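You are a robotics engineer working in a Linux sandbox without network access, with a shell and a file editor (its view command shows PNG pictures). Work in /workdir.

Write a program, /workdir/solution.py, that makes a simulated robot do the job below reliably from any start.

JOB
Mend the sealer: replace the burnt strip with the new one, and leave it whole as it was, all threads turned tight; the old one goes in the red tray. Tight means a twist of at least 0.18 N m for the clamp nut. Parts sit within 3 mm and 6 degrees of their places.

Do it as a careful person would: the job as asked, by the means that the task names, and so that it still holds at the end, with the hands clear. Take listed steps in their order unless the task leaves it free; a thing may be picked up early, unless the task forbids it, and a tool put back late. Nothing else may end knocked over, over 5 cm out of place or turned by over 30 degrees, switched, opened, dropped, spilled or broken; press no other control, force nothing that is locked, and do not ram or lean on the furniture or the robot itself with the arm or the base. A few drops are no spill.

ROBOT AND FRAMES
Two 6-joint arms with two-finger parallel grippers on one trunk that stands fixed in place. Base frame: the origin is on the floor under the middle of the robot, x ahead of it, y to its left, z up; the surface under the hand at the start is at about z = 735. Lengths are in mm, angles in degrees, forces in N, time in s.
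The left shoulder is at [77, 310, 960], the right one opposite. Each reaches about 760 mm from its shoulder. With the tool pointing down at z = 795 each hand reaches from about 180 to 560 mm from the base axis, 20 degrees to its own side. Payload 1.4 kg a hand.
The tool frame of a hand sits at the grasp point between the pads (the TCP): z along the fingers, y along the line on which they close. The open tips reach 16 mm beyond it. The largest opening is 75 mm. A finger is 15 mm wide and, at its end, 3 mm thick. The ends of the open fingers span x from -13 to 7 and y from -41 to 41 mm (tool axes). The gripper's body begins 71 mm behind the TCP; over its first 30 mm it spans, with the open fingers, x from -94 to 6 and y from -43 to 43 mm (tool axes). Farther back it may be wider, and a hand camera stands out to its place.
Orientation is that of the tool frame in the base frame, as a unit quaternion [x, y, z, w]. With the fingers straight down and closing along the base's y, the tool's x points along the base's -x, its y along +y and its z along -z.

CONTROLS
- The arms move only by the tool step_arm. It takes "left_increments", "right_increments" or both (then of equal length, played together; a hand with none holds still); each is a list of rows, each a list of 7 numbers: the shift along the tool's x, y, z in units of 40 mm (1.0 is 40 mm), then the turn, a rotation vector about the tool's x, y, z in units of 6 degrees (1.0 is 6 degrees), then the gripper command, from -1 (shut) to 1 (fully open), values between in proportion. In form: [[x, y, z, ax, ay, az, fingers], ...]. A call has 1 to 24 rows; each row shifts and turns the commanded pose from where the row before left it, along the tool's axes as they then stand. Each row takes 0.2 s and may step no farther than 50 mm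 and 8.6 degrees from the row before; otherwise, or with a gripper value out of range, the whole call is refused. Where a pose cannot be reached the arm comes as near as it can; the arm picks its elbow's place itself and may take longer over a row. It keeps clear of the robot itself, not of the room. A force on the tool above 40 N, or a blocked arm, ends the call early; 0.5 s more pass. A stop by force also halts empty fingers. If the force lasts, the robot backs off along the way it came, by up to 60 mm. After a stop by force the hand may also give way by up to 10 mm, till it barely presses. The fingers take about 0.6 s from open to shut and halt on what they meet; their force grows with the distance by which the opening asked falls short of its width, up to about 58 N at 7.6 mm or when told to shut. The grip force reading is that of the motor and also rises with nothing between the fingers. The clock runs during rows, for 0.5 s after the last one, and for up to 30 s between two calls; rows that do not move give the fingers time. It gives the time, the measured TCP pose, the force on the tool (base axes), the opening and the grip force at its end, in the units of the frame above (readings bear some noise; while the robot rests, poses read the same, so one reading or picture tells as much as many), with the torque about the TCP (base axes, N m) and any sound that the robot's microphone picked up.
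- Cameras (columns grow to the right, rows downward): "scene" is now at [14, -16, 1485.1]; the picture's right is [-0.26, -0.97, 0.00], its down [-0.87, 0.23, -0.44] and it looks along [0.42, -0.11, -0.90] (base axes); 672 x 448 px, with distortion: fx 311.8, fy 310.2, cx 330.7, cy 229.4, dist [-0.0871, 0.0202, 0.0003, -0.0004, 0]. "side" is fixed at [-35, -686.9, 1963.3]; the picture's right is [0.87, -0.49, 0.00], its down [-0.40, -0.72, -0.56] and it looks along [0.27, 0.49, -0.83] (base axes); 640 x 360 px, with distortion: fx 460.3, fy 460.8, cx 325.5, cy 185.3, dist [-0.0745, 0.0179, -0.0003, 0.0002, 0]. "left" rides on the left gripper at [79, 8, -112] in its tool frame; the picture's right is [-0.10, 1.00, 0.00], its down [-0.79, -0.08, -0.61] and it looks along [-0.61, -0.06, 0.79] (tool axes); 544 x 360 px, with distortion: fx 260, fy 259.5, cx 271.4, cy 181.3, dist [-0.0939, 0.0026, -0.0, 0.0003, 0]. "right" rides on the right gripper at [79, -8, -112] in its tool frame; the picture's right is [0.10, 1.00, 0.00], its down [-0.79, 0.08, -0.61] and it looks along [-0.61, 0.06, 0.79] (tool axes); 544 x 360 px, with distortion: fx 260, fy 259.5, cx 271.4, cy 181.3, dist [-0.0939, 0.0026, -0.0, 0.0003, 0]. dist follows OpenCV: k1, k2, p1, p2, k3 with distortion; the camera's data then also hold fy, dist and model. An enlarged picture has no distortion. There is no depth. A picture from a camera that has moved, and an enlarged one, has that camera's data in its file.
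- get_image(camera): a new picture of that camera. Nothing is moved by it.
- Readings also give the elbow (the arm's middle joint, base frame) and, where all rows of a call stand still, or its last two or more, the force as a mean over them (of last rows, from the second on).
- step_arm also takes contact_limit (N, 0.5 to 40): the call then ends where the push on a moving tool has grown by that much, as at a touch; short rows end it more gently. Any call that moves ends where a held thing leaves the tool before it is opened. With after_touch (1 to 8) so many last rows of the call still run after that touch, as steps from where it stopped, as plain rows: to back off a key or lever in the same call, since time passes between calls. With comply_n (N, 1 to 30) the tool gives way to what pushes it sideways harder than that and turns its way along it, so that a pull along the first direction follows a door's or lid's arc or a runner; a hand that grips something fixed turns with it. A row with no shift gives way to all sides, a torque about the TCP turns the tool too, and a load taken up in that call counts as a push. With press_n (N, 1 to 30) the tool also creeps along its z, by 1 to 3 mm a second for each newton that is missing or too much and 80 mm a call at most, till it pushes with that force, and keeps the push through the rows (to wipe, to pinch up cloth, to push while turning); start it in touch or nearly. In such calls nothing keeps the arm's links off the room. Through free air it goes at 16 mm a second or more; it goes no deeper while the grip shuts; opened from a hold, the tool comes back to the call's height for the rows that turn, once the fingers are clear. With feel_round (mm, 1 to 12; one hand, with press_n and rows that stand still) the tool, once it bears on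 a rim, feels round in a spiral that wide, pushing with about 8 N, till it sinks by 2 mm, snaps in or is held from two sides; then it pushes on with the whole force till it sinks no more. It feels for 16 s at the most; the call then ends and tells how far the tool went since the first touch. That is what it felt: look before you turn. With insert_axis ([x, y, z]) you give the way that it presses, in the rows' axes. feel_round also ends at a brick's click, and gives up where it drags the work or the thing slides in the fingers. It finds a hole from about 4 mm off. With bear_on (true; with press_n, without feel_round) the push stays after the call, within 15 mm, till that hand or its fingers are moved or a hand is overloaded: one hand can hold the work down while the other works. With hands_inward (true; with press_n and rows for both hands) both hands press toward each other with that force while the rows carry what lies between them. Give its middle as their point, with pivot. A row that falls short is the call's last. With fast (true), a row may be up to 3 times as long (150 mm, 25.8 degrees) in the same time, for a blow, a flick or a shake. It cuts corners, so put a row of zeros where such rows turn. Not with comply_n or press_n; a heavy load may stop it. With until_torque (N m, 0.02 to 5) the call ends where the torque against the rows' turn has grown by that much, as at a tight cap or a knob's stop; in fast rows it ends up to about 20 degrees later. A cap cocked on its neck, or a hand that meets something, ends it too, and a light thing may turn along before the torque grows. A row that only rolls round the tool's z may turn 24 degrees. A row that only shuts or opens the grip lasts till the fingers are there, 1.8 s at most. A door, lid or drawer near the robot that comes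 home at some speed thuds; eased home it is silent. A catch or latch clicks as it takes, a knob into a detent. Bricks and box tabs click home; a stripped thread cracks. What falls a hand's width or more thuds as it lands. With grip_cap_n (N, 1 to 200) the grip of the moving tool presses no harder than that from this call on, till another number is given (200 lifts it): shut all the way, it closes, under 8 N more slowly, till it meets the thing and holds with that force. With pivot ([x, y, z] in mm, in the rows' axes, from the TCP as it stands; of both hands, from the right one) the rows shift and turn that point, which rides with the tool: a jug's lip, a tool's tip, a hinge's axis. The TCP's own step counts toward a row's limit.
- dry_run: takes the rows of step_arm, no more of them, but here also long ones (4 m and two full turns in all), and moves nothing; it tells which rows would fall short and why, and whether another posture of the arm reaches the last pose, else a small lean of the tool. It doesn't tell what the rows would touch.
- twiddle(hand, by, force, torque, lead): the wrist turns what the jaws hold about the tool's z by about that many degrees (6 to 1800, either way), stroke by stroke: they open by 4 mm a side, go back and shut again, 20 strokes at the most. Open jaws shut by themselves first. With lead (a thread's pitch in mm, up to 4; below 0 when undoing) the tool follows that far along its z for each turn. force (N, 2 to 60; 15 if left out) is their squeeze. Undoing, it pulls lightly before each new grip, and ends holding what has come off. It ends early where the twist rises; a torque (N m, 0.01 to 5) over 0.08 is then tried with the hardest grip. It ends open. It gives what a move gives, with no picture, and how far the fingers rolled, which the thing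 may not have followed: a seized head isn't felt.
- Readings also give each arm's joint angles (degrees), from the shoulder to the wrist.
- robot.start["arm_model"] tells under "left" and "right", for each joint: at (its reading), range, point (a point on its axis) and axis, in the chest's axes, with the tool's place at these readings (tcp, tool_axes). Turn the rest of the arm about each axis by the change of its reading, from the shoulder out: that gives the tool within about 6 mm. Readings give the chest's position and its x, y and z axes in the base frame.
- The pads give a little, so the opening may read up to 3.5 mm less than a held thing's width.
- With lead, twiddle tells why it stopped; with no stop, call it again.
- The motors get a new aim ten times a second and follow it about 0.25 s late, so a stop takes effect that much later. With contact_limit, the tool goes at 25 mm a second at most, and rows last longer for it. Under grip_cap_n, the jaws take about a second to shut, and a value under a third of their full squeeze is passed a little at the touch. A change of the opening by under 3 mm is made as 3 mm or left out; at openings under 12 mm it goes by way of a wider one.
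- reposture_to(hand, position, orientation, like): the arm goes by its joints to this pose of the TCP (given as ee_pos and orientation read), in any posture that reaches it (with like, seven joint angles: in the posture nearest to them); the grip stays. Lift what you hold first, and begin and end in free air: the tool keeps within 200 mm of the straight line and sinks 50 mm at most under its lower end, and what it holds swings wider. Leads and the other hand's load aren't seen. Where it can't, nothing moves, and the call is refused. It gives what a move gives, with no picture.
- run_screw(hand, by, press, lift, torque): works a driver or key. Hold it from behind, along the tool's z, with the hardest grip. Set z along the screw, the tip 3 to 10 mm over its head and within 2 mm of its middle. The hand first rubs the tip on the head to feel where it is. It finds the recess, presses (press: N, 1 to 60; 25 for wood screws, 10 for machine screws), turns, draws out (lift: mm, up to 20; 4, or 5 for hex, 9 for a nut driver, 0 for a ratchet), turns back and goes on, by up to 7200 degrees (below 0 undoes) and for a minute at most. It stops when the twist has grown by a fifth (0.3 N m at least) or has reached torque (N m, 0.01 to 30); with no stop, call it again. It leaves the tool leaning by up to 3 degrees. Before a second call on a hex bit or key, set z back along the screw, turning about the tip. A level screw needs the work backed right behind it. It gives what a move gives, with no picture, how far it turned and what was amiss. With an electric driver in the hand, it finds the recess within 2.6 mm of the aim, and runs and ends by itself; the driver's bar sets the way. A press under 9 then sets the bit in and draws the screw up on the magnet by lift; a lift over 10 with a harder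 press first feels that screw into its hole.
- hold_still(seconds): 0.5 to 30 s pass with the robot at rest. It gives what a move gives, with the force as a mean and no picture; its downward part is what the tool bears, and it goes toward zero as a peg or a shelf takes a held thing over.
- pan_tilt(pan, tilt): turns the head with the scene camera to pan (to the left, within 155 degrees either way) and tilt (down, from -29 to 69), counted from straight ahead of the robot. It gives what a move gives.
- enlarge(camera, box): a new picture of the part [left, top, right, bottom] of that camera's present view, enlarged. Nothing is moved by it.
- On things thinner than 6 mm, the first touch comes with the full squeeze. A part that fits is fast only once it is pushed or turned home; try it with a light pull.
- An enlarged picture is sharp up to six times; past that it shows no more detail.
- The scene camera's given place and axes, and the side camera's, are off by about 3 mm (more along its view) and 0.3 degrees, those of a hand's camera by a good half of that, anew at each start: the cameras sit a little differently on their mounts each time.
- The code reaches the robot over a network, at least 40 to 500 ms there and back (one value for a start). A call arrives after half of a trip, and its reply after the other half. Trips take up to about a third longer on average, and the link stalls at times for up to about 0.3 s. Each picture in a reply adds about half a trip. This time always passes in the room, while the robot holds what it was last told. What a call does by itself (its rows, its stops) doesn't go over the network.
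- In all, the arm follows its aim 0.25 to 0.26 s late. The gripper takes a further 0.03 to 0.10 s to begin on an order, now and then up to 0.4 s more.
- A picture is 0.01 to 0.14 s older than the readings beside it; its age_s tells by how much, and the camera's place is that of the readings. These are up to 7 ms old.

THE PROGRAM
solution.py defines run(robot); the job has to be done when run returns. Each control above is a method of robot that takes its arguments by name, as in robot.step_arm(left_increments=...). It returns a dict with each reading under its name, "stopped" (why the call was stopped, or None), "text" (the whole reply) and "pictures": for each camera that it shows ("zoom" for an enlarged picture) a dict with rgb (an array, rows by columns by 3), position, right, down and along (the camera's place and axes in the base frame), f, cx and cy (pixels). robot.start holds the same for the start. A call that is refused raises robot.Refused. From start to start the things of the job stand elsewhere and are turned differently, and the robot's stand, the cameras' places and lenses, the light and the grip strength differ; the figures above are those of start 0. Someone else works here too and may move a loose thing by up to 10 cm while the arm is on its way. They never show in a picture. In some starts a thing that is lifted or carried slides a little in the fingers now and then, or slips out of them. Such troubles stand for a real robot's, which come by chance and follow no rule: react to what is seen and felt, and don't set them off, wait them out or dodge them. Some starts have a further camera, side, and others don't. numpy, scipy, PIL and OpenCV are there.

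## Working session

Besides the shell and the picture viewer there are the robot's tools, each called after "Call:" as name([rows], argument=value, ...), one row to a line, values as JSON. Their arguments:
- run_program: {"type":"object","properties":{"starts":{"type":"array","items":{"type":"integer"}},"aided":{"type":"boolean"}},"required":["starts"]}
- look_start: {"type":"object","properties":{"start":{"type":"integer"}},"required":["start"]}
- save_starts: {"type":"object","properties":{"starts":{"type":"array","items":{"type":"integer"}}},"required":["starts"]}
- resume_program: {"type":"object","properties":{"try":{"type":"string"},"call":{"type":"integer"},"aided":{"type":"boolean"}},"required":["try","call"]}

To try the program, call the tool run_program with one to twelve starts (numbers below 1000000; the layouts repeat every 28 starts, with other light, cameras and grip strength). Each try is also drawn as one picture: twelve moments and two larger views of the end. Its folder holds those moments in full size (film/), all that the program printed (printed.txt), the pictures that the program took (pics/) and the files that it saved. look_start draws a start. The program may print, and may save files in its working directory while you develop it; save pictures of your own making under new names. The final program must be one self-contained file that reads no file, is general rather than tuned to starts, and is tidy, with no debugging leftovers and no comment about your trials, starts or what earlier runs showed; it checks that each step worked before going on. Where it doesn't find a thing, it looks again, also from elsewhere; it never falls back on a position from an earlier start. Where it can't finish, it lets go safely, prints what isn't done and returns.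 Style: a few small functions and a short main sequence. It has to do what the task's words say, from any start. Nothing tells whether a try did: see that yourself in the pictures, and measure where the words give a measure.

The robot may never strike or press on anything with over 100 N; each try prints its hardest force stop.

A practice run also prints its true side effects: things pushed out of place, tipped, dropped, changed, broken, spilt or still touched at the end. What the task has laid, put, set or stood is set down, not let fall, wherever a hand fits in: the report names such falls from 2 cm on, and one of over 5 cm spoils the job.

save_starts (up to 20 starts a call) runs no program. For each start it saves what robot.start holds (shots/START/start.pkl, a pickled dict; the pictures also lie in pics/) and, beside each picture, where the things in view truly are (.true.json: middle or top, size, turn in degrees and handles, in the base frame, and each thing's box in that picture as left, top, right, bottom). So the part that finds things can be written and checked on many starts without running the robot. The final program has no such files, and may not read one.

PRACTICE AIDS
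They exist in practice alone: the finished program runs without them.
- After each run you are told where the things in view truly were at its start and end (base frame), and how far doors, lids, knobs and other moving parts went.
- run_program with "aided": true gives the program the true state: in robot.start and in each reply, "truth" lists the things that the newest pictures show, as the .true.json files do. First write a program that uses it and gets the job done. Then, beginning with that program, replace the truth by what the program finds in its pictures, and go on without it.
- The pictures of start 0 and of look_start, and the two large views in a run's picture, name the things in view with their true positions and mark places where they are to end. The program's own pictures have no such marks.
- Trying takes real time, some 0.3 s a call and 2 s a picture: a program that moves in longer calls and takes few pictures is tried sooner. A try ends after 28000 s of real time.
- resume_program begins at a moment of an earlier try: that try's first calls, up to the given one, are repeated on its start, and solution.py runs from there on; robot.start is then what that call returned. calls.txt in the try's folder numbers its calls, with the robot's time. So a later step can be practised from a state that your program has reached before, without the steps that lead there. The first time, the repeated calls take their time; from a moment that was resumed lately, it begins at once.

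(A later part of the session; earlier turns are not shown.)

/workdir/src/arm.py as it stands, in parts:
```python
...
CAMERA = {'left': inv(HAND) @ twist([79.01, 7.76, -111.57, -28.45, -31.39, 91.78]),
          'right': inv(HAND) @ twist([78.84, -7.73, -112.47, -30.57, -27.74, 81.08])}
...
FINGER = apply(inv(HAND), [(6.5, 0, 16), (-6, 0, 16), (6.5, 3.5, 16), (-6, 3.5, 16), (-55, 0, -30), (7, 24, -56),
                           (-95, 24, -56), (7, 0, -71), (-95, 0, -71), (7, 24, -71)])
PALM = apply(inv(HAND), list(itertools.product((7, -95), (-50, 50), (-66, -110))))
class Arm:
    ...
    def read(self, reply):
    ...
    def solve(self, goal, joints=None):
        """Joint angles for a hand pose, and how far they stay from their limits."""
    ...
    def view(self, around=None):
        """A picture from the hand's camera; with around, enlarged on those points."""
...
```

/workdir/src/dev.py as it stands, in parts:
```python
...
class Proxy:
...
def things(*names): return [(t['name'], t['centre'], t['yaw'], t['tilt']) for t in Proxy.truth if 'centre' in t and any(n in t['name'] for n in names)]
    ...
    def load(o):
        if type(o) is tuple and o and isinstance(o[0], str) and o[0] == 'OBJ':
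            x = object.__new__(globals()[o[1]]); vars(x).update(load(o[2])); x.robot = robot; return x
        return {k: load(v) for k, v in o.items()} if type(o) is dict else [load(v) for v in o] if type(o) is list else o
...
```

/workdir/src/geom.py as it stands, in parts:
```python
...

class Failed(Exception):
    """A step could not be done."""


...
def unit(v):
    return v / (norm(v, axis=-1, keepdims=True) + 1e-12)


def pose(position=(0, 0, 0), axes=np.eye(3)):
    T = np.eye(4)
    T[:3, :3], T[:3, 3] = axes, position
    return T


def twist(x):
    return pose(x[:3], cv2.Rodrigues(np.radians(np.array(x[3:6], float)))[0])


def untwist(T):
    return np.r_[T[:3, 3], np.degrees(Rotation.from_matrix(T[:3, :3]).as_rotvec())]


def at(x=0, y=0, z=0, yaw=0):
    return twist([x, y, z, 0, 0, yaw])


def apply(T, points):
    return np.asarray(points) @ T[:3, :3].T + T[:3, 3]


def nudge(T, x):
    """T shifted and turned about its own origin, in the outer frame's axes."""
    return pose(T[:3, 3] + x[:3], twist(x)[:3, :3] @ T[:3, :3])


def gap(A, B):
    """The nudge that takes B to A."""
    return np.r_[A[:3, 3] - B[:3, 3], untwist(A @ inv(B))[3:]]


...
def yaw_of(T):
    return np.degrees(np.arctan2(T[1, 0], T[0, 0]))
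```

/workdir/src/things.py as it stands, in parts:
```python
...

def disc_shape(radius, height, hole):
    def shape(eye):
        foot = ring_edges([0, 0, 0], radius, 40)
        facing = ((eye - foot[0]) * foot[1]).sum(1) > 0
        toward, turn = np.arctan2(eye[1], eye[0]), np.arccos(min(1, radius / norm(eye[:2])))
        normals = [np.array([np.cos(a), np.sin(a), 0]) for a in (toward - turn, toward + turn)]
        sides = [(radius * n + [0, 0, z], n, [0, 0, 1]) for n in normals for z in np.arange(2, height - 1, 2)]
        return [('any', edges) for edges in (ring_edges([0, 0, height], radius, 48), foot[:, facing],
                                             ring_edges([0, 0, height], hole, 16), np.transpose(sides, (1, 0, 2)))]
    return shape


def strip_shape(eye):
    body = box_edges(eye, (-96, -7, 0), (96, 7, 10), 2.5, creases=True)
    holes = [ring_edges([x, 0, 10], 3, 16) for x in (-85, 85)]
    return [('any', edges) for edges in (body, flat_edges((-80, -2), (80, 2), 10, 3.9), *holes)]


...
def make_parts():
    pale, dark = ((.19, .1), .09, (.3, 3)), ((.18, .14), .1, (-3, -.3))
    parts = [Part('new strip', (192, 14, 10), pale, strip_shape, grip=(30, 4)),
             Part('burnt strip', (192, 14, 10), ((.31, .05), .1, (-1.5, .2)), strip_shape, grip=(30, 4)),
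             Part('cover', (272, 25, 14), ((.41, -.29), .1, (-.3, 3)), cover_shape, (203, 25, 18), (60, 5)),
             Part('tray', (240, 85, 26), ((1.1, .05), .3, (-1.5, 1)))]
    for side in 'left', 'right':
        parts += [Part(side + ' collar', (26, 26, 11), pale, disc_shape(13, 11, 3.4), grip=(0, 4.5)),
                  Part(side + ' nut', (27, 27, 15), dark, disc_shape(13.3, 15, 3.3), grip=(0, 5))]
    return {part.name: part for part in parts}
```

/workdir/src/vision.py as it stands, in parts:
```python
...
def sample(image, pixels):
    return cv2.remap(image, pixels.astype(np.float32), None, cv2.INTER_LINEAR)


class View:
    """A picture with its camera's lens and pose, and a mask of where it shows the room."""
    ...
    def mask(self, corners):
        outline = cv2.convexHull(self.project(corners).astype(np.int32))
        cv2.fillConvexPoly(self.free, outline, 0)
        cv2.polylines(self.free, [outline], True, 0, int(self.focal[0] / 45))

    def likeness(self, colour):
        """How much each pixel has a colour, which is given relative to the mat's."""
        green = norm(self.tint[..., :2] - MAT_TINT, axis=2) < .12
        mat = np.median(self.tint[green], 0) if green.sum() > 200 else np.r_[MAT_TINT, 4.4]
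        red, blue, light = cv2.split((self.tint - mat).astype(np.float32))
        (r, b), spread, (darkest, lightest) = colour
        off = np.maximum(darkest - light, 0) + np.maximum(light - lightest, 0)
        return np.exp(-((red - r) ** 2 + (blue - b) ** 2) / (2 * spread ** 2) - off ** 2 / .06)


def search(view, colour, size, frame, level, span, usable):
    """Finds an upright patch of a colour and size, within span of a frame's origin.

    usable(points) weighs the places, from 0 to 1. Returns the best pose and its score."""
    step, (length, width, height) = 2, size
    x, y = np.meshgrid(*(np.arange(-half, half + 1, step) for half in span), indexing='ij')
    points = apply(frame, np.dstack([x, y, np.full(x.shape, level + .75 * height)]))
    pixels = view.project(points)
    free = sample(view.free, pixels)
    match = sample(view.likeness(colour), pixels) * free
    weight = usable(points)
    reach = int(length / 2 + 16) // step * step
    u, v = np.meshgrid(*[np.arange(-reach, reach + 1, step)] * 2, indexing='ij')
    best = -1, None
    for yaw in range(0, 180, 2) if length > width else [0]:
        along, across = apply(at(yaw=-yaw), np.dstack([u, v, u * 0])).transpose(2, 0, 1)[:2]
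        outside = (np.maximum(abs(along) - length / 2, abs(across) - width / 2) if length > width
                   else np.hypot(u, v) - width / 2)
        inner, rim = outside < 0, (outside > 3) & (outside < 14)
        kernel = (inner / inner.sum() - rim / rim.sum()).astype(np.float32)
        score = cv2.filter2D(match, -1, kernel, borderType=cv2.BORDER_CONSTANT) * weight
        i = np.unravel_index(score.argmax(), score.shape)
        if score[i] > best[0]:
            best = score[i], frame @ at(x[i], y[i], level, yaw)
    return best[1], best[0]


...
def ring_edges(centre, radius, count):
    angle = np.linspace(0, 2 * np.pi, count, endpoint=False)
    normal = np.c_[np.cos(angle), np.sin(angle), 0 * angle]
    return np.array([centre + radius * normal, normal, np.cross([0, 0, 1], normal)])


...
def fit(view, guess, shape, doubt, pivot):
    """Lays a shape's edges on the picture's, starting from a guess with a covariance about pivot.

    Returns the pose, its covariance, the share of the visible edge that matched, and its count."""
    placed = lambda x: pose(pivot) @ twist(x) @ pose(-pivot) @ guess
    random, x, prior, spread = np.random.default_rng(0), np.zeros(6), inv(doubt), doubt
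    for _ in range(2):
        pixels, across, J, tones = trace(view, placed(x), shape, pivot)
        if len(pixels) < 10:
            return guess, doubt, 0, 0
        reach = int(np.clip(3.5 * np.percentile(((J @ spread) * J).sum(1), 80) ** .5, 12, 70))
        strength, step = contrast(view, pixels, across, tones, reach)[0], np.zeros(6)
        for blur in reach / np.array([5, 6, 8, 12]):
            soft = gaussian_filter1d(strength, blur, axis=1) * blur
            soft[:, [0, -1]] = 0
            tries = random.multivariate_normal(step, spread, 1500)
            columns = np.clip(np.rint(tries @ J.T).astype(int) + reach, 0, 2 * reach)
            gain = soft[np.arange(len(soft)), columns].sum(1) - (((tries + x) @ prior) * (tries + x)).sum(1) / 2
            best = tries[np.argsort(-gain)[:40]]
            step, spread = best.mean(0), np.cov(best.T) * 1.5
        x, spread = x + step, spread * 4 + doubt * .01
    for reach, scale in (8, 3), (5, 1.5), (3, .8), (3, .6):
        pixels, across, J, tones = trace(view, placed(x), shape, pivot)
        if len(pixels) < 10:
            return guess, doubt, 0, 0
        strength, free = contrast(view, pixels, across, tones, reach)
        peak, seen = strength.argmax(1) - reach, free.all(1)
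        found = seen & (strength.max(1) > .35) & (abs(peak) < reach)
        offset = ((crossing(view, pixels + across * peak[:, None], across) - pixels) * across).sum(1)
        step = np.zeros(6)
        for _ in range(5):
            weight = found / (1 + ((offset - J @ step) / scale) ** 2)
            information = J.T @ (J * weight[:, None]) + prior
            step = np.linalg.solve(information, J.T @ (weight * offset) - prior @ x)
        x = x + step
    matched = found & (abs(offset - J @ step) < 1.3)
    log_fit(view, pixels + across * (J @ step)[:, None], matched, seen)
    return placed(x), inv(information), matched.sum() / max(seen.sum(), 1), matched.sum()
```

```bash
cd /workdir && cat old/exp_teardown.py; cat t8.py; cat mont.py; nproc; free -g
```

```text
def show(A,S,tag): log(tag,'tip',gap(A.hand(),S)[:3],'lag',gap(A.command,A.reading),'F',A.force,'M',A.moment,'open',A.opening)
def setdown(A,goal):
    A.go(raised(goal,25));A.go(raised(goal,-4),pace=5,free=False);log('down',gap(A.hand(),goal),A.force);A.relax();A.grip(42);A.go(raised(goal,40));zoom(A,(130,0,410,185));A.go(raised(goal,120))
def run(robot):
    robot=Proxy(robot)
    S=pose([445,-50,804]);Proxy.n=136;log(list(robot.start));robot.start=dict(pickle.load(open('/workdir/shots/0/start.pkl','rb')),**robot.start)
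    L,R=Arm(robot,'left'),Arm(robot,'right')
    for A in(L,):
        sg=A.sign;N=S@at(0,sg*120);A.gape=42
        A.go(N@at(-30,0,110,-sg*20));look(A,S)
        ok=[y for y in range(-100,101,5) if A.margin(N@at(0,0,20,y),N@at(0,0,50,y))>9];a,b=ok[0],ok[-1]
        if sg<0:a=max(a,b-180)
        else:b=min(b,a+180)
        log('range',a,b)
        A.go(N@at(0,0,60,b));look(A,S);A.go(N@at(0,0,50,a));look(A,S)
        z=20;A.settle(N@at(0,0,45,a));A.settle(N@at(0,0,z,a));look(A,S)
        for k in range(30):
            A.settle(N@at(0,0,z,a),1.5,3);A.grip(0,30);z0=A.hand()[2,3]
            A.follow([N@at(0,0,z,y) for y in np.linspace(a,b,23)[1:]],free=False);show(A,S,'turned')
            if k%4==0:look(A,S);log(things('nut'))
            A.go(N@at(0,0,z+10,b),free=False);show(A,S,'pull')
            if A.hand()[2,3]>z0+5:break
            A.go(N@at(0,0,z,b),free=False);A.grip(42);z+=(b-a)/360
            A.follow([N@at(0,0,z,y) for y in np.linspace(b,a,13)[1:]],fast=True);show(A,S,'back')
        look(A,S);log(things('nut'));zoom(A);A.go(N@at(0,0,z+30,b));A.go(N@at(0,0,z+30,0));look(A,S);zoom(A,(200,70,344,195));log(things('nut'))
        spot=S@(at(-20,-300,-53) if sg<0 else at(-110,200,-53))
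        A.go(N@at(0,0,70,0));A.go(raised(spot,120));setdown(A,spot)
        A.go(N@at(0,0,60,0));look(A,S);zoom(A,(200,20,344,150))
        A.go(N@at(0,0,45,-90));look(A,S);A.settle(N@at(0,0,35,-90));A.settle(N@at(0,0,8,-90));look(A,S);zoom(A);A.grip(0,20);zoom(A)
        A.go(N@at(0,0,50,-90),pace=5,free=False);show(A,S,'collar');look(A,S);zoom(A,(200,40,344,195));log(things('collar'))
        spot=S@(at(-20,-230,-54) if sg<0 else at(-50,200,-54))
        A.go(N@at(0,0,70,0));A.go(raised(spot,120));setdown(A,spot)
        A.go(S@at(-150,sg*330,170,0));save('collar'+A.side,S=S,L=L,R=R)
        pickle.dump(KEEP,open('keep.pkl','wb'))
    A=R;A.gape=42;A.go(S@at(-30,-120,110,20));look(A,S)
    A.go(S@at(0,-65,70,90));look(A,S);zoom(A,(200,0,344,120));A.settle(S@at(0,-65,30,90));look(A,S);A.settle(S@at(0,-65,5,90));look(A,S);zoom(A,(200,0,344,120));A.grip(0,40)
    A.go(S@at(0,-65,45,90),pace=4,free=False);show(A,S,'cover');look(A,S);log(things('cover'));zoom(A,(200,0,344,120));A.go(S@at(0,-65,60,90))
    G['cover']=0
    spot=S@at(-110,-65,-53,90);A.go(raised(spot,115));setdown(A,spot);save('cover',S=S,L=L,R=R)
    for p in((0,-45,45,90),(0,-45,15,90),(0,-100,25,0),(0,-90,15,45),(-10,-20,60,0)):
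        A.go(S@at(*p));look(A,S);zoom(A,(130,0,410,185));log(Proxy.truth)
    A.go(S@at(-150,-330,170,0))
    robot.pan_tilt(pan=np.degrees(np.arctan2(S[1,3],S[0,3])),tilt=58);KEEP.append((Proxy.n,'scene',robot.get_image(camera='scene')['pictures']['scene'],None,None,Proxy.truth))
    save('open',S=S,L=L,R=R);pickle.dump(KEEP,open('keep.pkl','wb'))
import os,time;os.chdir('tmp')
for f in('geom','dev','vision','things','arm'):exec(open(f'../src/{f}.py').read())
DRAW=False
K=pickle.load(open('../runs/015_start0/keep.pkl','rb'));S=pose([445,-50,804]);D={k[0]:k for k in K};P=make_parts()
def mk(k):
    hand=k[3];view=View(k[2],hand@CAMERA[k[1]])
    for side in -1, 1: view.mask(apply(hand, (FINGER + [0, k[4] / 2, 0]) * [1, side, 1]))
    view.mask(apply(hand, PALM));return view
def tp(k,name,near):
    t=min((t for t in k[5] if t['name']==name),key=lambda t:norm(np.subtract(t['centre'],near)));return at(*t['centre'][:2],t['centre'][2]-t['size'][2]/2,t['yaw']+180 if t['size'][0]>30 else 0)
rng=np.random.default_rng(0)
for n,name,pn in((233,'clamp nut','left nut'),(237,'clamp nut','left nut'),(245,'clamp nut','left nut'),(258,'clamp collar','left collar'),(261,'clamp collar','left collar'),(269,'clamp collar','left collar'),(283,'strip cover','cover'),(287,'strip cover','cover'),(295,'strip cover','cover'),(298,'burnt strip','burnt strip'),(302,'burnt strip','burnt strip'),(142,'clamp nut','left nut')):
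    k=D[n];v=mk(k);T=tp(k,name,k[3][:3,3]);out=[]
    for i in range(3):
        t=time.time();G=nudge(T,rng.normal(0,1,6)*[2,2,2,.5,.5,1]*(i>0));R,c,sh,cnt=fit(v,G,P[pn].shape,np.diag([3,3,3,1.5,1.5,2])**2.,k[3][:3,3]*0+T[:3,3]);print(n,pn,gap(R,T),round(sh,2),cnt,round(time.time()-t,2))
        if i<2:FITS.pop()
ims=[cv2.resize(f,(700,460)) for f in FITS];cv2.imwrite('a.png',np.vstack([np.hstack(ims[i:i+3]) for i in range(0,12,3)]))
for n in(138,140,149,236,251,260,275,282,286,298,301,307):
    k=D[n];R,c,sh,cnt=fit(mk(k),nudge(S,rng.normal(0,1,6)*[2,2,2,.5,.5,1]),sealer_shape,np.diag([4,4,4,1.5,1.5,2])**2.,k[3][:3,3]);print(n,gap(S@inv(R)@k[3],k[3]),round(sh,2),cnt,np.sqrt(np.diag(c)))
import sys, cv2, numpy as np
def mont(files,out,cols=2,w=None,label=True):
    ims=[cv2.imread(f) if isinstance(f,str) else f for f in files]
    if w: ims=[cv2.resize(i,(w,int(i.shape[0]*w/i.shape[1])),interpolation=cv2.INTER_AREA if w<i.shape[1] else cv2.INTER_CUBIC) for i in ims]
    H=max(i.shape[0] for i in ims);W=max(i.shape[1] for i in ims)
    rows=(len(ims)+cols-1)//cols
    o=np.zeros((rows*H,cols*W,3),np.uint8)
    for k,i in enumerate(ims):
        i=i.copy()
        if label and isinstance(files[k],str):
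            t='/'.join(files[k].replace('pics/','').split('/')[-2:])[:-4]
            cv2.putText(i,t,(3,14),0,0.45,(0,255,255),1,cv2.LINE_AA)
        o[k//cols*H:k//cols*H+i.shape[0],k%cols*W:k%cols*W+i.shape[1]]=i
    cv2.imwrite(out,o)
if __name__=='__main__':
    mont(sys.argv[4:],sys.argv[1],int(sys.argv[2]),int(sys.argv[3]) or None)
2
               total        used        free      shared  buff/cache   available
Mem:               3           0           3           0           0           3
Swap:              0           0           0
```

View /workdir/start0/pics/000_scene.png

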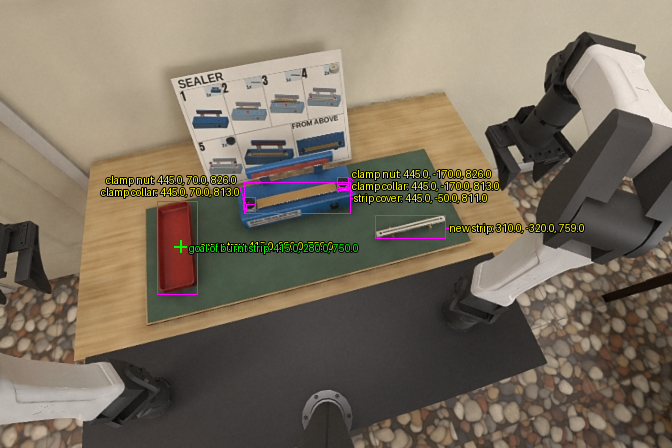

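```bash
cd /workdir && export OMP_NUM_THREADS=1 && cat > t9.py <<'EOF'
import os,time;os.chdir('tmp')
for f in('geom','dev','vision','things','arm'):exec(open(f'../src/{f}.py').read())
K=pickle.load(open('../runs/015_start0/keep.pkl','rb'));S=pose([445,-50,804]);D={k[0]:k for k in K}
for k in K: print(k[0],k[1],k[2]['rgb'].shape,round(k[2]['f']),None if k[3] is None else gap(k[3],S),k[4])
ims=[cv2.resize(np.clip((D[n][2]['rgb'][...,::-1]/255.)**.6*255,0,255).astype(np.uint8),(700,500),interpolation=cv2.INTER_CUBIC) for n in(233,237,245,258,261,269)]
cv2.imwrite('a.png',np.vstack([np.hstack(ims[i:i+2]) for i in range(0,6,2)]))
EOF
python3 t9.py
```

```text
138 left (360, 544, 3) 260 [-33.57 118.09 113.43  -0.04  -2.18 -19.99] 42.0
140 left (360, 544, 3) 260 [ -0.14 117.48  57.28   0.13   0.17  69.72] 42.0
142 left (360, 544, 3) 260 [  1.56 122.4   50.41   0.25   0.24 -99.77] 42.0
149 left (360, 544, 3) 260 [  0.35 122.15  18.6    0.04   0.02 -99.77] 42.0
153 left (360, 544, 3) 260 [  0.13 119.69  20.91   0.15   0.    70.14] 25.6
179 left (360, 544, 3) 260 [  1.12 120.63  23.47   0.02   0.69  69.43] 26.0
204 left (360, 544, 3) 260 [  1.58 121.46  25.2    0.14  -0.17  69.82] 25.6
230 left (360, 544, 3) 260 [  1.97 122.61  27.09   0.2   -0.35  70.44] 25.6
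232 left (360, 544, 3) 260 [  2.19 121.54  34.79  -0.    -0.34  70.29] 25.6
233 left (358, 544, 3) 964 [  2.19 121.54  34.79  -0.    -0.34  70.29] 25.6
236 left (360, 544, 3) 260 [ -2.75 116.59  55.19  -0.21   0.19  -0.71] 25.6
237 left (358, 544, 3) 726 [ -2.75 116.59  55.19  -0.21   0.19  -0.71] 25.6
245 left (358, 544, 3) 460 [-108.27  197.92  -11.72   -0.26   -0.14   -0.11] 41.6
248 left (360, 544, 3) 260 [  0.77 121.52  60.3   -0.19   0.23   0.5 ] 41.6
249 left (358, 544, 3) 674 [  0.77 121.52  60.3   -0.19   0.23   0.5 ] 41.6
251 left (360, 544, 3) 260 [  0.45 119.57  43.77   0.13  -0.12 -89.9 ] 41.6
255 left (360, 544, 3) 260 [ -0.53 120.16   9.08  -0.1   -0.33 -90.06] 41.6
256 left (358, 544, 3) 964 [ -0.53 120.16   9.08  -0.1   -0.33 -90.06] 41.6
258 left (358, 544, 3) 964 [ -0.02 120.87   5.86  -0.12  -0.18 -89.92] 25.2
260 left (360, 544, 3) 260 [  0.27 121.2   45.15  -0.18   0.51 -89.96] 25.2
261 left (358, 544, 3) 579 [  0.27 121.2   45.15  -0.18   0.51 -89.96] 25.2
269 left (358, 544, 3) 460 [-47.3  198.6  -14.66  -0.28  -0.08   0.09] 42.2
273 right (360, 544, 3) 260 [ -32.2  -117.1   123.03    0.62   -3.25   20.54] 42.0
275 right (360, 544, 3) 260 [  1.23 -68.45  66.78  -1.01  -0.35  89.75] 42.0
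276 right (358, 544, 3) 710 [  1.23 -68.45  66.78  -1.01  -0.35  89.75] 42.0
280 right (360, 544, 3) 260 [ -0.78 -65.03  30.95  -0.14  -0.26  90.12] 42.0
282 right (360, 544, 3) 260 [  0.38 -64.7    5.43  -0.06  -0.19  90.11] 42.0
283 right (358, 544, 3) 710 [  0.38 -64.7    5.43  -0.06  -0.19  90.11] 42.0
286 right (360, 544, 3) 260 [ -2.54 -65.65  38.9    0.63   1.15  89.77] 24.6
287 right (358, 544, 3) 710 [ -2.54 -65.65  38.9    0.63   1.15  89.77] 24.6
295 right (358, 544, 3) 460 [-106.57  -62.53  -10.75    0.02   -0.99   90.16] 41.6
298 right (360, 544, 3) 260 [  0.84 -46.22  46.35  -0.59   0.01  89.96] 41.6
299 right (358, 544, 3) 460 [  0.84 -46.22  46.35  -0.59   0.01  89.96] 41.6
301 right (360, 544, 3) 260 [ -0.36 -45.75  15.67  -0.33   0.11  89.98] 41.6
302 right (358, 544, 3) 460 [ -0.36 -45.75  15.67  -0.33   0.11  89.98] 41.6
304 right (360, 544, 3) 260 [ -0.28 -91.81  23.12   0.89  -0.     0.38] 41.6
305 right (358, 544, 3) 460 [ -0.28 -91.81  23.12   0.89  -0.     0.38] 41.6
307 right (360, 544, 3) 260 [ -1.45 -94.77  14.18  -0.26   0.28  44.71] 41.6
308 right (358, 544, 3) 460 [ -1.45 -94.77  14.18  -0.26   0.28  44.71] 41.6
310 right (360, 544, 3) 260 [ -9.25 -18.19  58.92  -0.14   0.19   0.12] 41.6
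311 right (358, 544, 3) 460 [ -9.25 -18.19  58.92  -0.14   0.19   0.12] 41.6
313 scene (448, 672, 3) 312 None None
```

View /workdir/tmp/a.png

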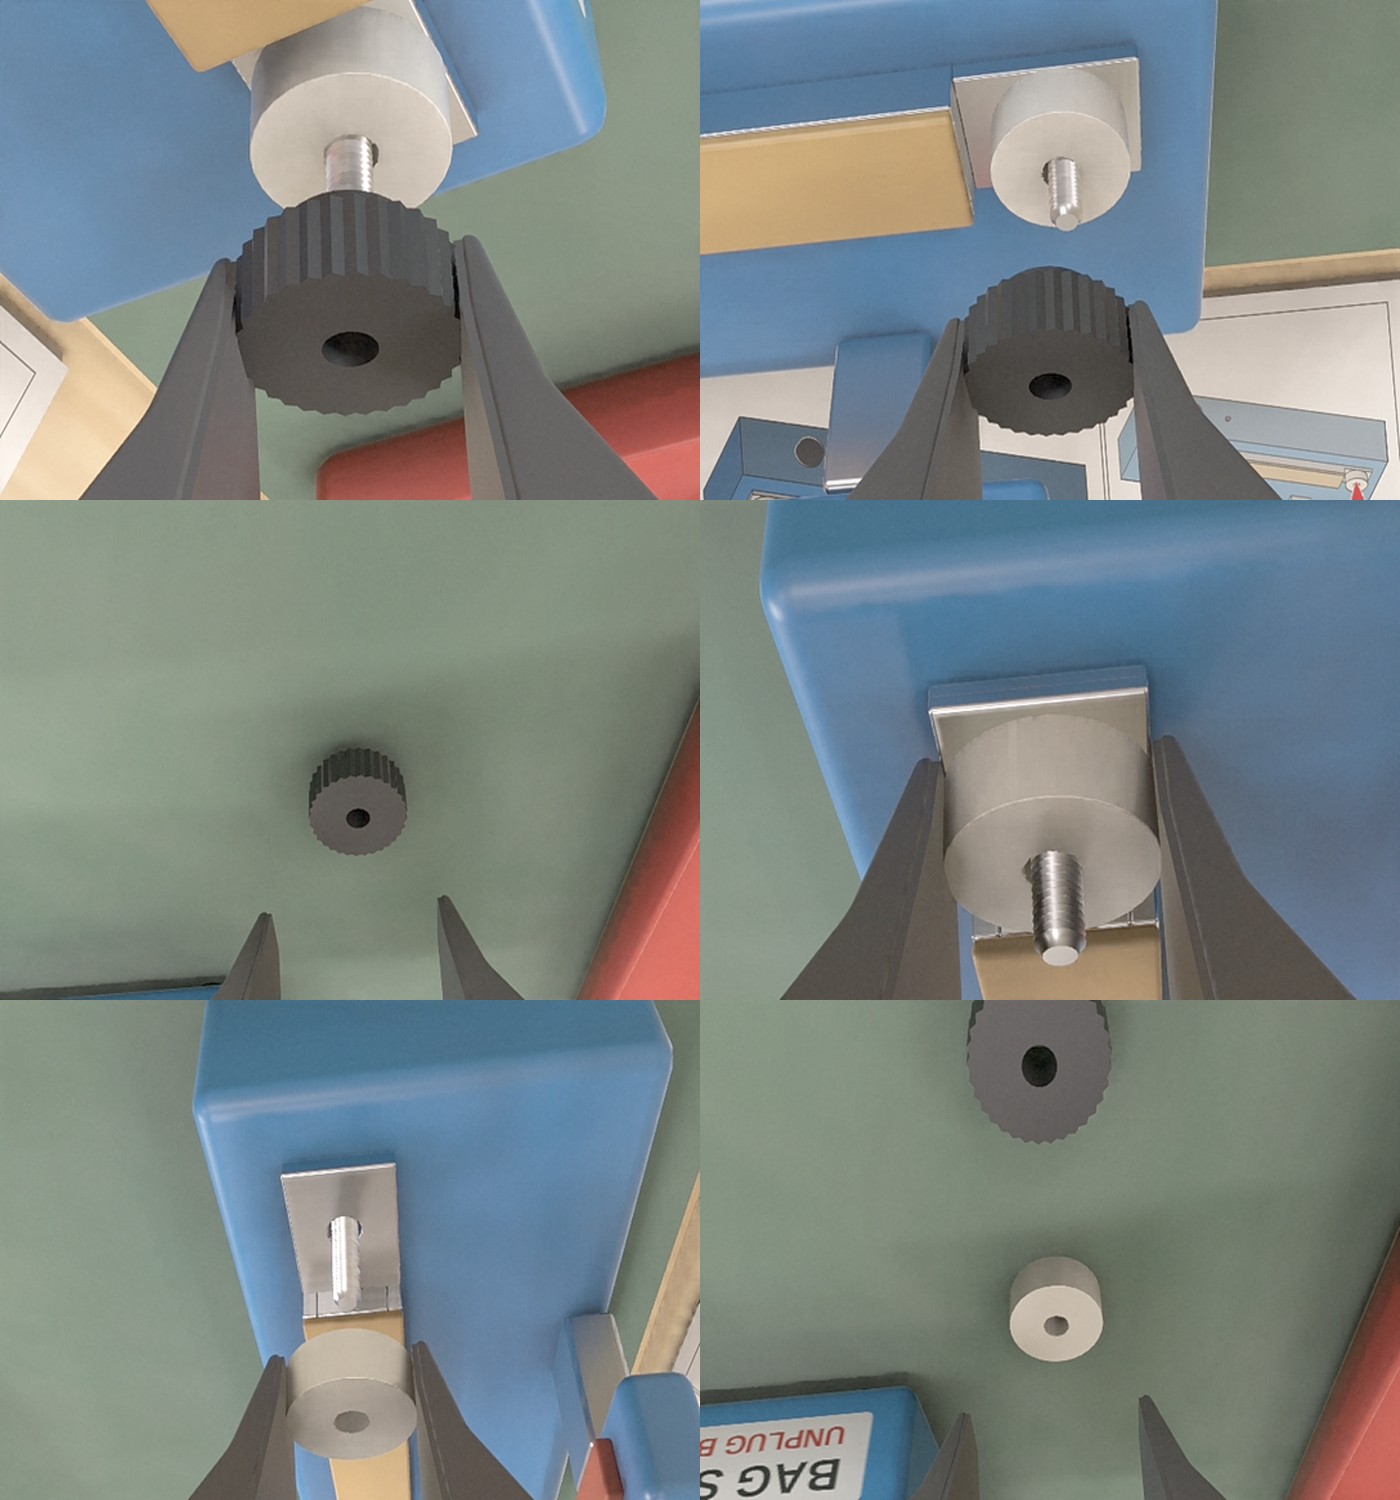

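```bash
cd /workdir && export OMP_NUM_THREADS=1 && df -h . | tail -1 && du -sh runs && ls runs/015_start0 runs/016_start1 && ls runs/016_start1/pics | head -20 && cat runs/016_start1/log.txt | head -40 && cat shots/3/pics/000_scene.true.json | head -c 2500
```

```text
/dev/vda        252G  2.5G   79G   4% /
451M	runs
runs/015_start0:
calls.txt
ck_collarleft.pkl
ck_cover.pkl
ck_open.pkl
film
film.png
keep.pkl
log.txt
pics
printed.txt
solution.py

runs/016_start1:
calls.txt
film
film.png
log.txt
pics
printed.txt
solution.py
000_left.json
000_left.png
000_right.json
000_right.png
000_scene.json
000_scene.png
000_side.json
000_side.png
002_right.json
002_right.png
005_right.json
005_right.png
007_right.json
007_right.png
009_right.json
009_right.png
011_right.json
011_right.png
014_right.json
014_right.png
[2 4] look [ 0.71 -6.29 -1.56 -0.26  2.28  0.59] 218 tip [ -31.41 -127.32  106.84]
[4 5] look [-0.12  0.34  0.61 -0.04 -0.04  0.1 ] 157 tip [  -0.27 -119.54   56.01]
[6 7] 0 motor [ 0. -0.  0. -0.  0. -0.] link-motor [ 0.   -0.04  0.04 -0.01 -0.14 -0.1 ] tip [-0.36  0.24  0.06  0.08  0.05  0.14]
[8 8] 0.5 motor [ 0.23  0.49  0.22 -0.07  0.11  0.03] link-motor [-0.22  0.06 -0.08  0.08 -0.19 -0.11] tip [ 0.62 -0.85 -0.1   0.07  0.13 -0.04]
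[10 10] 1 motor [0.52 1.08 0.04 0.49 0.7  0.51] link-motor [-0.19 -0.04  0.05 -0.   -0.08 -0.1 ] tip [ 0.52 -1.07  0.07  0.03  0.02 -0.07]
[12 11] 1.5 motor [ 0.82  1.53 -0.19  0.78  0.98  1.16] link-motor [-0.22  0.02 -0.08  0.11 -0.07 -0.13] tip [ 0.86 -1.18  0.21 -0.01  0.04 -0.07]
[14 13] 2 motor [ 1.18  2.26 -0.79  1.5   1.65  1.8 ] link-motor [-0.29 -0.05  0.05 -0.06 -0.14 -0.06] tip [ 1.   -1.29  0.14  0.13  0.01 -0.18]
[16 14] 1.6 motor [ 1.12  2.28 -0.89  1.58  1.63  1.75] link-motor [-0.2  -0.   -0.02 -0.   -0.08  0.02] tip [ 0.74 -0.87  0.08  0.08  0.04 -0.19]
[18 16] 1.3 motor [ 0.85  2.22 -0.8   0.98  1.19  1.41] link-motor [ 0.01 -0.02  0.06 -0.03 -0.05 -0.07] tip [-0.28  0.06 -0.13  0.02  0.02  0.09]
[20 17] 1 motor [ 0.7   2.18 -0.63  0.68  0.9   1.05] link-motor [ 0.04  0.03  0.02  0.   -0.05 -0.06] tip [-0.4   0.26 -0.32 -0.01  0.06  0.12]
[22 18] 0.7 motor [ 0.55  1.81 -0.06  0.11  0.79  0.67] link-motor [ 0.03 -0.01  0.11 -0.08 -0.11 -0.12] tip [-0.46  0.21 -0.38  0.04  0.05  0.18]
[24 20] 0.4 motor [ 0.45  1.72 -0.12  0.16  0.78  0.56] link-motor [ 0.04  0.01  0.11 -0.08 -0.09 -0.05] tip [-0.54  0.24 -0.52  0.03  0.07  0.12]
[26 21] 0 motor [ 0.04  1.12  0.22 -0.33  0.13  0.24] link-motor [ 0.09  0.18 -0.21  0.23  0.03 -0.04] tip [-0.4   0.39 -0.38 -0.15  0.14  0.12]
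[28 23] -0.5 motor [-0.14  0.63  0.63 -0.76 -0.17 -0.66] link-motor [ 0.11  0.2  -0.15  0.13 -0.01 -0.06] tip [-0.44  0.63 -0.69 -0.11  0.13  0.17]
[30 24] -1 motor [-0.58 -0.09  1.39 -1.67 -0.87 -1.41] link-motor [ 0.09  0.04  0.04  0.02 -0.05 -0.01] tip [-0.83  0.41 -0.55 -0.03  0.12  0.12]
[32 26] -0.6 motor [-0.44 -0.04  1.39 -1.36 -0.83 -1.39] link-motor [-0.03 -0.    0.03  0.02 -0.01 -0.  ] tip [-0.13 -0.32 -0.17 -0.03  0.05 -0.03]
[34 27] -0.3 motor [-0.31 -0.14  1.52 -1.24 -0.67 -1.14] link-motor [-0.17  0.1  -0.11  0.12 -0.17 -0.07] tip [ 0.39 -0.6  -0.19  0.05  0.17 -0.04]
[36 29] 0 motor [-0.19 -0.14  1.54 -1.19 -0.36 -0.82] link-motor [-0.18  0.12 -0.2   0.22  0.   -0.12] tip [ 0.82 -1.08  0.03 -0.11  0.08 -0.07]
[38 30] 0.3 motor [-0.21  0.08  1.16 -0.82 -0.42 -0.72] link-motor [-0.18  0.12 -0.19  0.17 -0.   -0.06] tip [ 0.91 -0.97 -0.01 -0.08  0.07 -0.12]
[40 32] 0.6 motor [ 0.06  0.43  0.74 -0.43 -0.03 -0.38] link-motor [-0.22 -0.03  0.07 -0.04 -0.08 -0.06] tip [ 0.64 -1.2  -0.12  0.05  0.03 -0.14]
[42 33] 1 motor [ 0.47  0.9   0.41 -0.08  0.64  0.31] link-motor [-0.25 -0.   -0.02  0.06 -0.23 -0.11] tip [ 0.56 -0.98  0.07  0.12  0.12 -0.06]
{"time_s": 0.0, "things": [{"name": "new strip", "centre": [310.0, -270.0, 759.0], "size": [192.0, 14.0, 10.0], "yaw": -90.0, "tilt": 0, "foot_top_z": [754.0, 764.0], "box": [436, 269, 515, 297]}, {"name": "strip cover", "centre": [445.0, 0.0, 811.0], "size": [272.0, 25.0, 14.0], "yaw": -90.0, "tilt": 0, "foot_top_z": [804.0, 818.0], "box": [328, 185, 435, 218]}, {"name": "clamp collar", "centre": [445.0, 120.0, 813.0], "size": [26.0, 26.0, 11.0], "yaw": -90.0, "tilt": 0, "foot_top_z": [808.0, 819.0], "box": [331, 188, 341, 193]}, {"name": "clamp collar", "centre": [445.0, -120.0, 813.0], "size": [26.0, 26.0, 11.0], "yaw":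 -90.0, "tilt": 0, "foot_top_z": [808.0, 819.0], "box": [423, 208, 434, 216]}, {"name": "clamp nut", "centre": [445.0, 120.0, 826.0], "size": [27.0, 27.0, 15.0], "yaw": -90.0, "tilt": 0, "foot_top_z": [819.0, 834.0], "box": [330, 179, 341, 190]}, {"name": "clamp nut", "centre": [445.0, -120.0, 826.0], "size": [27.0, 27.0, 15.0], "yaw": -90.0, "tilt": 0, "foot_top_z": [819.0, 834.0], "box": [425, 202, 437, 213]}, {"name": "red tray", "top": [415.0, 330.0, 750.0], "size": [78.0, 232.0], "yaw": -90.0}, {"name": "scrap tray", "centre": [415.0, 330.0, 759.0], "size": [85.0, 240.0, 26.0], "yaw": -90.0, "tilt": 0, "foot_top_z": [746.0, 772.0], "box": [227, 152, 287, 232]}, {"name": "bag sealer", "centre": [462.0, 0.0, 810.0], "size": [300.0, 110.0, 128.0], "yaw": -90.0, "tilt": 0, "foot_top_z": [746.0, 874.0], "box": [322, 153, 442, 233]}, {"name": "green work board", "centre": [395.0, 0.0, 744.0], "size": [840.0, 330.0, 19.0], "yaw": -90.0, "tilt": 0, "foot_top_z": [735.0, 754.0], "box": [203, 152, 532, 334]}, {"name": "sealer leaflet", "centre": [673.0, -6.0, 868.0], "size": [420.0, 193.0, 265.0], "yaw": -90.0, "tilt": 0, "foot_top_z": [735.0, 1000.0], "box": [320, 48, 509, 193]}]}
```

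```bash
cd /workdir && python3 - <<'EOF'
import re
def sub(path, old, new):
    s=open(path).read(); assert s.count(old)==1,(path,old,s.count(old)); open(path,'w').write(s.replace(old,new))
sub('src/geom.py','''class Failed(Exception):
    """A step could not be done."""
''','''class Mishap(Exception):
    """A step went other than planned; it may be tried again."""


class Failed(Exception):
    """A step can't be done."""
''')
sub('src/geom.py','''    return np.degrees(np.arctan2(T[1, 0], T[0, 0]))
''','''    return np.degrees(np.arctan2(T[1, 0], T[0, 0]))


def upright(T):
    return at(*T[:3, 3], yaw_of(T))


def line(start, end, pace=25):
    """Poses from start to end, at most pace mm and 7.5 degrees apart."""
    a, b = untwist(start), untwist(end)
    count = int(max(norm((b - a)[:3]) / pace, norm((b - a)[3:]) / 7.5)) + 1
    return [twist(x) for x in np.linspace(a, b, count + 1)]


def spread(*deviations):
    return np.diag(np.square(deviations, dtype=float))


def outside(points, low, high):
    """How far each point lies outside a box."""
    return np.maximum(np.subtract(low, points), np.subtract(points, high)).max(-1)
''')
s=open('src/vision.py').read()
s=s.replace('prior, spread = np','prior, scatter = np').replace('(J @ spread)','(J @ scatter)').replace('(step, spread, 1500)','(step, scatter, 1500)').replace('step, spread = best','step, scatter = best').replace('x, spread = x + step, spread * 4','x, scatter = x + step, scatter * 4')
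s=s.replace('(r, b), spread, (darkest','(r, b), leeway, (darkest').replace('(2 * spread ** 2)','(2 * leeway ** 2)')
open('src/vision.py','w').write(s)
sub('src/vision.py','''    return placed(x), inv(information), matched.sum() / max(seen.sum(), 1), matched.sum()
''','''    shares = np.linalg.solve(J[seen].T @ J[seen] + prior, J[matched].T @ J[matched] + prior)
    return placed(x), inv(information), np.linalg.eigvals(shares).real.min(), matched.sum()
''')
sub('src/vision.py','''    Returns the pose, its covariance, the share of the visible edge that matched, and its count."""''','''    Returns the pose, its covariance, the share of the evidence that agrees with it in the least
    supported direction, and the number of matched edge points."""''')
sub('src/vision.py','''    match = sample(view.likeness(colour), pixels) * free
''','''    match = sample(view.likeness(colour), pixels) * free + .3 * (1 - free)
''')
s=open('src/things.py').read()
a=s.index('def disc_shape');b=s.index('def strip_shape')
s=s[:a]+'''def disc_shape(radius, bottom, top, hole):
    def shape(eye):
        foot = ring_edges([0, 0, bottom], radius, 60)
        facing = (unit(eye - foot[0]) * foot[1]).sum(1) > .1
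        return [('any', edges) for edges in (
            ring_edges([0, 0, top], radius, 60), foot[:, facing], ring_edges([0, 0, top], hole, 20))]
    return shape


'''+s[b:]
s=s.replace('disc_shape(13, 11, 3.4)','disc_shape(13, 0, 11, 3.4)').replace('disc_shape(13.3, 15, 3.3)','disc_shape(13, 4, 15, 3.3)')
open('src/things.py','w').write(s)
EOF
export OMP_NUM_THREADS=1; cat > t10.py <<'EOF'
# calibrate disc shapes against truth: fit radius etc. by residuals
import os,time;os.chdir('tmp')
for f in('geom','dev','vision','things','arm'):exec(open(f'../src/{f}.py').read())
DRAW=False
K=pickle.load(open('../runs/015_start0/keep.pkl','rb'));S=pose([445,-50,804]);D={k[0]:k for k in K};P=make_parts()
def shrink(p,f):
    s=f/p['f']
    if s>=1:return p
    q=dict(p);q['rgb']=cv2.resize(p['rgb'],None,fx=s,fy=s,interpolation=cv2.INTER_AREA);q['f']=f;q['fy']=p.get('fy',p['f'])*s;q['cx']=(p['cx']+.5)*s-.5;q['cy']=(p['cy']+.5)*s-.5;return q
def mk(k):
    hand=k[3];view=View(shrink(k[2],540),hand@CAMERA[k[1]])
    if k[4]>30:
        for side in -1, 1: view.mask(apply(hand, (FINGER + [0, k[4] / 2, 0]) * [1, side, 1]))
    view.mask(apply(hand, PALM));return view
def tp(k,name,near):
    t=min((t for t in k[5] if t['name']==name),key=lambda t:norm(np.subtract(t['centre'],near)));return at(*t['centre'][:2],t['centre'][2]-t['size'][2]/2,t['yaw']+180 if t['size'][0]>30 else 0)
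rng=np.random.default_rng(0)
for n,name,pn in((233,'clamp nut','left nut'),(237,'clamp nut','left nut'),(245,'clamp nut','left nut'),(258,'clamp collar','left collar'),(261,'clamp collar','left collar'),(269,'clamp collar','left collar'),(283,'strip cover','cover'),(287,'strip cover','cover'),(295,'strip cover','cover'),(298,'burnt strip','burnt strip'),(302,'burnt strip','burnt strip'),(142,'clamp nut','left nut')):
    k=D[n];v=mk(k);T=tp(k,name,k[3][:3,3]);out=[]
    for i in range(3):
        t=time.time();G=nudge(T,rng.normal(0,1,6)*[1.5,1.5,1.5,.5,.5,1]*(i>0));R,c,sh,cnt=fit(v,G,P[pn].shape,np.diag([2,2,2,1.5,1.5,2])**2.,k[3][:3,3]*0+T[:3,3]);print(n,pn,gap(R,T),round(sh,2),cnt,np.sqrt(np.diag(c)))
        if i<2:FITS.pop()
ims=[cv2.resize(f,(600,400)) for f in FITS];cv2.imwrite('a.png',np.vstack([np.hstack(ims[i:i+3]) for i in range(0,12,3)]))
for n in(138,140,149,236,251,260,275,282,286,298,301,307):
    k=D[n];k=k[:4]+(k[4]+1e-3,)+k[5:];view=View(k[2],k[3]@CAMERA[k[1]])
    for side in -1, 1: view.mask(apply(k[3], (FINGER + [0, k[4] / 2, 0]) * [1, side, 1]))
    view.mask(apply(k[3], PALM))
    R,c,sh,cnt=fit(view,nudge(S,rng.normal(0,1,6)*[2,2,2,.5,.5,1]),sealer_shape,np.diag([4,4,4,1.5,1.5,2])**2.,k[3][:3,3]);print(n,gap(S@inv(R)@k[3],k[3]),round(sh,2),cnt,np.sqrt(np.diag(c)))
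EOF
python3 t10.py
```

```text
233 left nut [ 1.8   2.92 -0.29 -0.19  0.12 -0.  ] 0.53 78 [0.27 0.49 0.37 0.45 0.49 2.  ]
233 left nut [ 1.99  3.25 -0.55 -0.15 -0.12  0.11] 0.55 81 [0.27 0.49 0.37 0.45 0.48 2.  ]
233 left nut [ 1.81  2.92 -0.32 -0.31  0.12 -0.5 ] 0.54 80 [0.26 0.49 0.36 0.44 0.49 2.  ]
237 left nut [ 3.26 -0.31 -0.46  0.06  0.43 -0.  ] 0.57 83 [0.51 0.18 0.36 0.54 0.42 2.  ]
237 left nut [ 3.51 -0.34 -0.64  0.01  0.36  0.2 ] 0.61 84 [0.51 0.18 0.36 0.53 0.41 2.  ]
237 left nut [ 3.01 -0.26 -0.29  0.21  0.62  0.38] 0.59 82 [0.52 0.18 0.36 0.53 0.41 2.  ]
245 left nut [ 2.99  0.1   0.83 -0.01 -0.7  -0.  ] 0.66 88 [0.58 0.22 0.58 0.71 0.53 2.  ]
245 left nut [ 2.99  0.16  0.8  -0.1  -0.61  1.91] 0.7 90 [0.58 0.21 0.58 0.69 0.55 2.  ]
245 left nut [ 3.28  0.06  0.53 -0.22 -0.84  0.55] 0.63 86 [0.59 0.22 0.59 0.71 0.54 2.  ]
258 left collar [ 0.02 -2.37 -1.14  0.58  0.21 -0.  ] 0.51 67 [0.14 0.54 0.38 0.48 0.54 2.  ]
258 left collar [ 0.   -2.42 -1.14  0.48  0.3  -0.23] 0.5 66 [0.14 0.54 0.38 0.5  0.56 2.  ]
258 left collar [ 0.06 -2.17 -0.91  0.22  0.14  0.58] 0.47 66 [0.14 0.55 0.39 0.51 0.57 2.  ]
261 left collar [ 0.27 -1.35 -0.61  0.75  0.7  -0.  ] 0.65 89 [0.11 0.48 0.34 0.36 0.46 2.  ]
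261 left collar [ 0.29 -1.06 -0.4   0.98  0.72 -1.11] 0.61 85 [0.11 0.5  0.35 0.36 0.47 2.  ]
261 left collar [ 0.31 -1.18 -0.48  0.87  0.66  1.74] 0.69 90 [0.11 0.47 0.33 0.36 0.46 2.  ]
269 left collar [ 3.45  2.04  0.59 -0.07 -0.3   0.  ] 0.95 103 [0.47 0.17 0.48 0.62 0.49 2.  ]
269 left collar [ 3.66  2.01  0.38 -0.23 -0.39  1.06] 0.95 104 [0.47 0.17 0.48 0.61 0.48 1.99]
269 left collar [ 3.43  2.01  0.63 -0.25 -0.3   0.72] 0.95 104 [0.47 0.17 0.48 0.61 0.49 2.  ]
283 cover [-0.91  0.86 -1.23 -0.34  0.48  0.29] 0.79 59 [0.49 0.21 0.75 0.45 0.58 0.23]
283 cover [-0.9   0.93 -0.83 -0.11  0.53  0.28] 0.79 59 [0.49 0.21 0.77 0.46 0.58 0.23]
283 cover [-0.8   0.84 -1.29 -0.37  0.39  0.24] 0.79 59 [0.49 0.21 0.75 0.45 0.58 0.23]
287 cover [-0.89  0.09 -1.32 -0.86  0.94  0.04] 0.68 54 [0.58 0.23 0.76 0.46 0.67 0.26]
287 cover [-1.03  0.14 -1.22 -0.79  1.18  0.09] 0.73 55 [0.57 0.23 0.77 0.46 0.67 0.26]
287 cover [-1.37  0.11 -1.22 -0.81  1.31  0.25] 0.73 55 [0.54 0.23 0.76 0.46 0.66 0.25]
295 cover [ 1.53 -0.11 -0.33 -0.2   0.12 -0.09] 0.84 181 [0.15 0.27 0.54 0.39 0.5  0.06]
295 cover [ 1.53 -0.14 -0.44 -0.27  0.12 -0.08] 0.84 182 [0.15 0.27 0.54 0.39 0.5  0.06]
295 cover [ 1.52 -0.2  -0.57 -0.38  0.13 -0.07] 0.84 182 [0.14 0.27 0.54 0.39 0.5  0.06]
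298 burnt strip [ 0.33  1.21  0.01  1.11  0.4  -0.08] 0.32 341 [0.09 0.6  0.72 0.37 0.6  0.05]
298 burnt strip [ 0.34  1.13  0.15  1.09  0.47 -0.08] 0.32 340 [0.09 0.6  0.71 0.35 0.6  0.05]
298 burnt strip [ 0.31  1.01 -1.66 -0.07 -0.05 -0.04] 0.44 347 [0.08 0.6  0.7  0.31 0.6  0.05]
302 burnt strip [ 0.16  1.71 -0.46  0.69 -0.17  0.  ] 0.89 181 [0.08 0.41 0.77 0.59 0.38 0.06]
302 burnt strip [ 0.17  1.78 -0.48  0.75 -0.29  0.01] 0.9 181 [0.08 0.4  0.76 0.57 0.38 0.06]
302 burnt strip [ 0.17  1.8  -0.4   0.81 -0.23 -0.  ] 0.89 181 [0.08 0.41 0.76 0.58 0.38 0.06]
142 left nut [ 0.1  -0.96 -0.19 -0.25 -0.05  0.  ] 0.69 93 [0.33 0.87 0.8  0.81 0.99 2.  ]
142 left nut [ 0.06 -1.38 -0.48 -0.72 -0.25  1.35] 0.7 93 [0.33 0.87 0.8  0.82 1.01 2.  ]
142 left nut [ 0.29 -0.13  0.5   0.17 -0.24  0.55] 0.7 93 [0.34 0.89 0.8  0.81 0.98 2.  ]
138 [-0.12  0.26 -0.15 -0.02 -0.06  0.01] 0.57 185 [0.63 0.44 0.42 0.09 0.19 0.1 ]
140 [-0.35 -0.53  0.14  0.11 -0.17  0.08] 0.36 106 [0.51 0.58 0.35 0.12 0.18 0.13]
149 [ 0.32 -0.07 -0.58 -0.25  0.16  0.15] 0.69 107 [0.16 0.23 0.28 0.2  0.08 0.11]
236 [-0.65 -0.01 -0.29 -0.1  -0.39 -0.04] 0.56 192 [0.42 0.26 0.34 0.1  0.24 0.11]
251 [-0.39  0.21 -0.27 -0.25 -0.16  0.05] 0.88 129 [0.18 0.22 0.26 0.09 0.08 0.09]
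260 [-0.    0.1  -0.21 -0.09  0.02  0.08] 0.81 109 [0.18 0.24 0.27 0.12 0.09 0.13]
275 [-0.13 -0.65 -0.02 -0.01 -0.04 -0.14] 0.28 128 [0.19 0.45 0.29 0.16 0.1  0.1 ]
282 [ 0.04 -0.17 -0.04  0.04 -0.01 -0.11] 0.75 84 [0.12 0.45 0.13 0.15 0.08 0.11]
286 [ 0.14  0.35 -0.26  0.11  0.08 -0.08] 0.69 115 [0.16 0.44 0.2  0.14 0.09 0.11]
298 [-0.03  0.05 -0.02  0.04 -0.03  0.01] 0.31 120 [0.16 0.33 0.23 0.15 0.1  0.1 ]
301 [-0.01  0.04  0.    0.03 -0.02  0.01] 0.53 103 [0.12 0.33 0.13 0.13 0.09 0.09]
307 [ 0.13  0.01  0.35 -0.15  0.29 -0.11] 0.18 84 [0.34 0.23 0.41 0.19 0.34 0.14]
```

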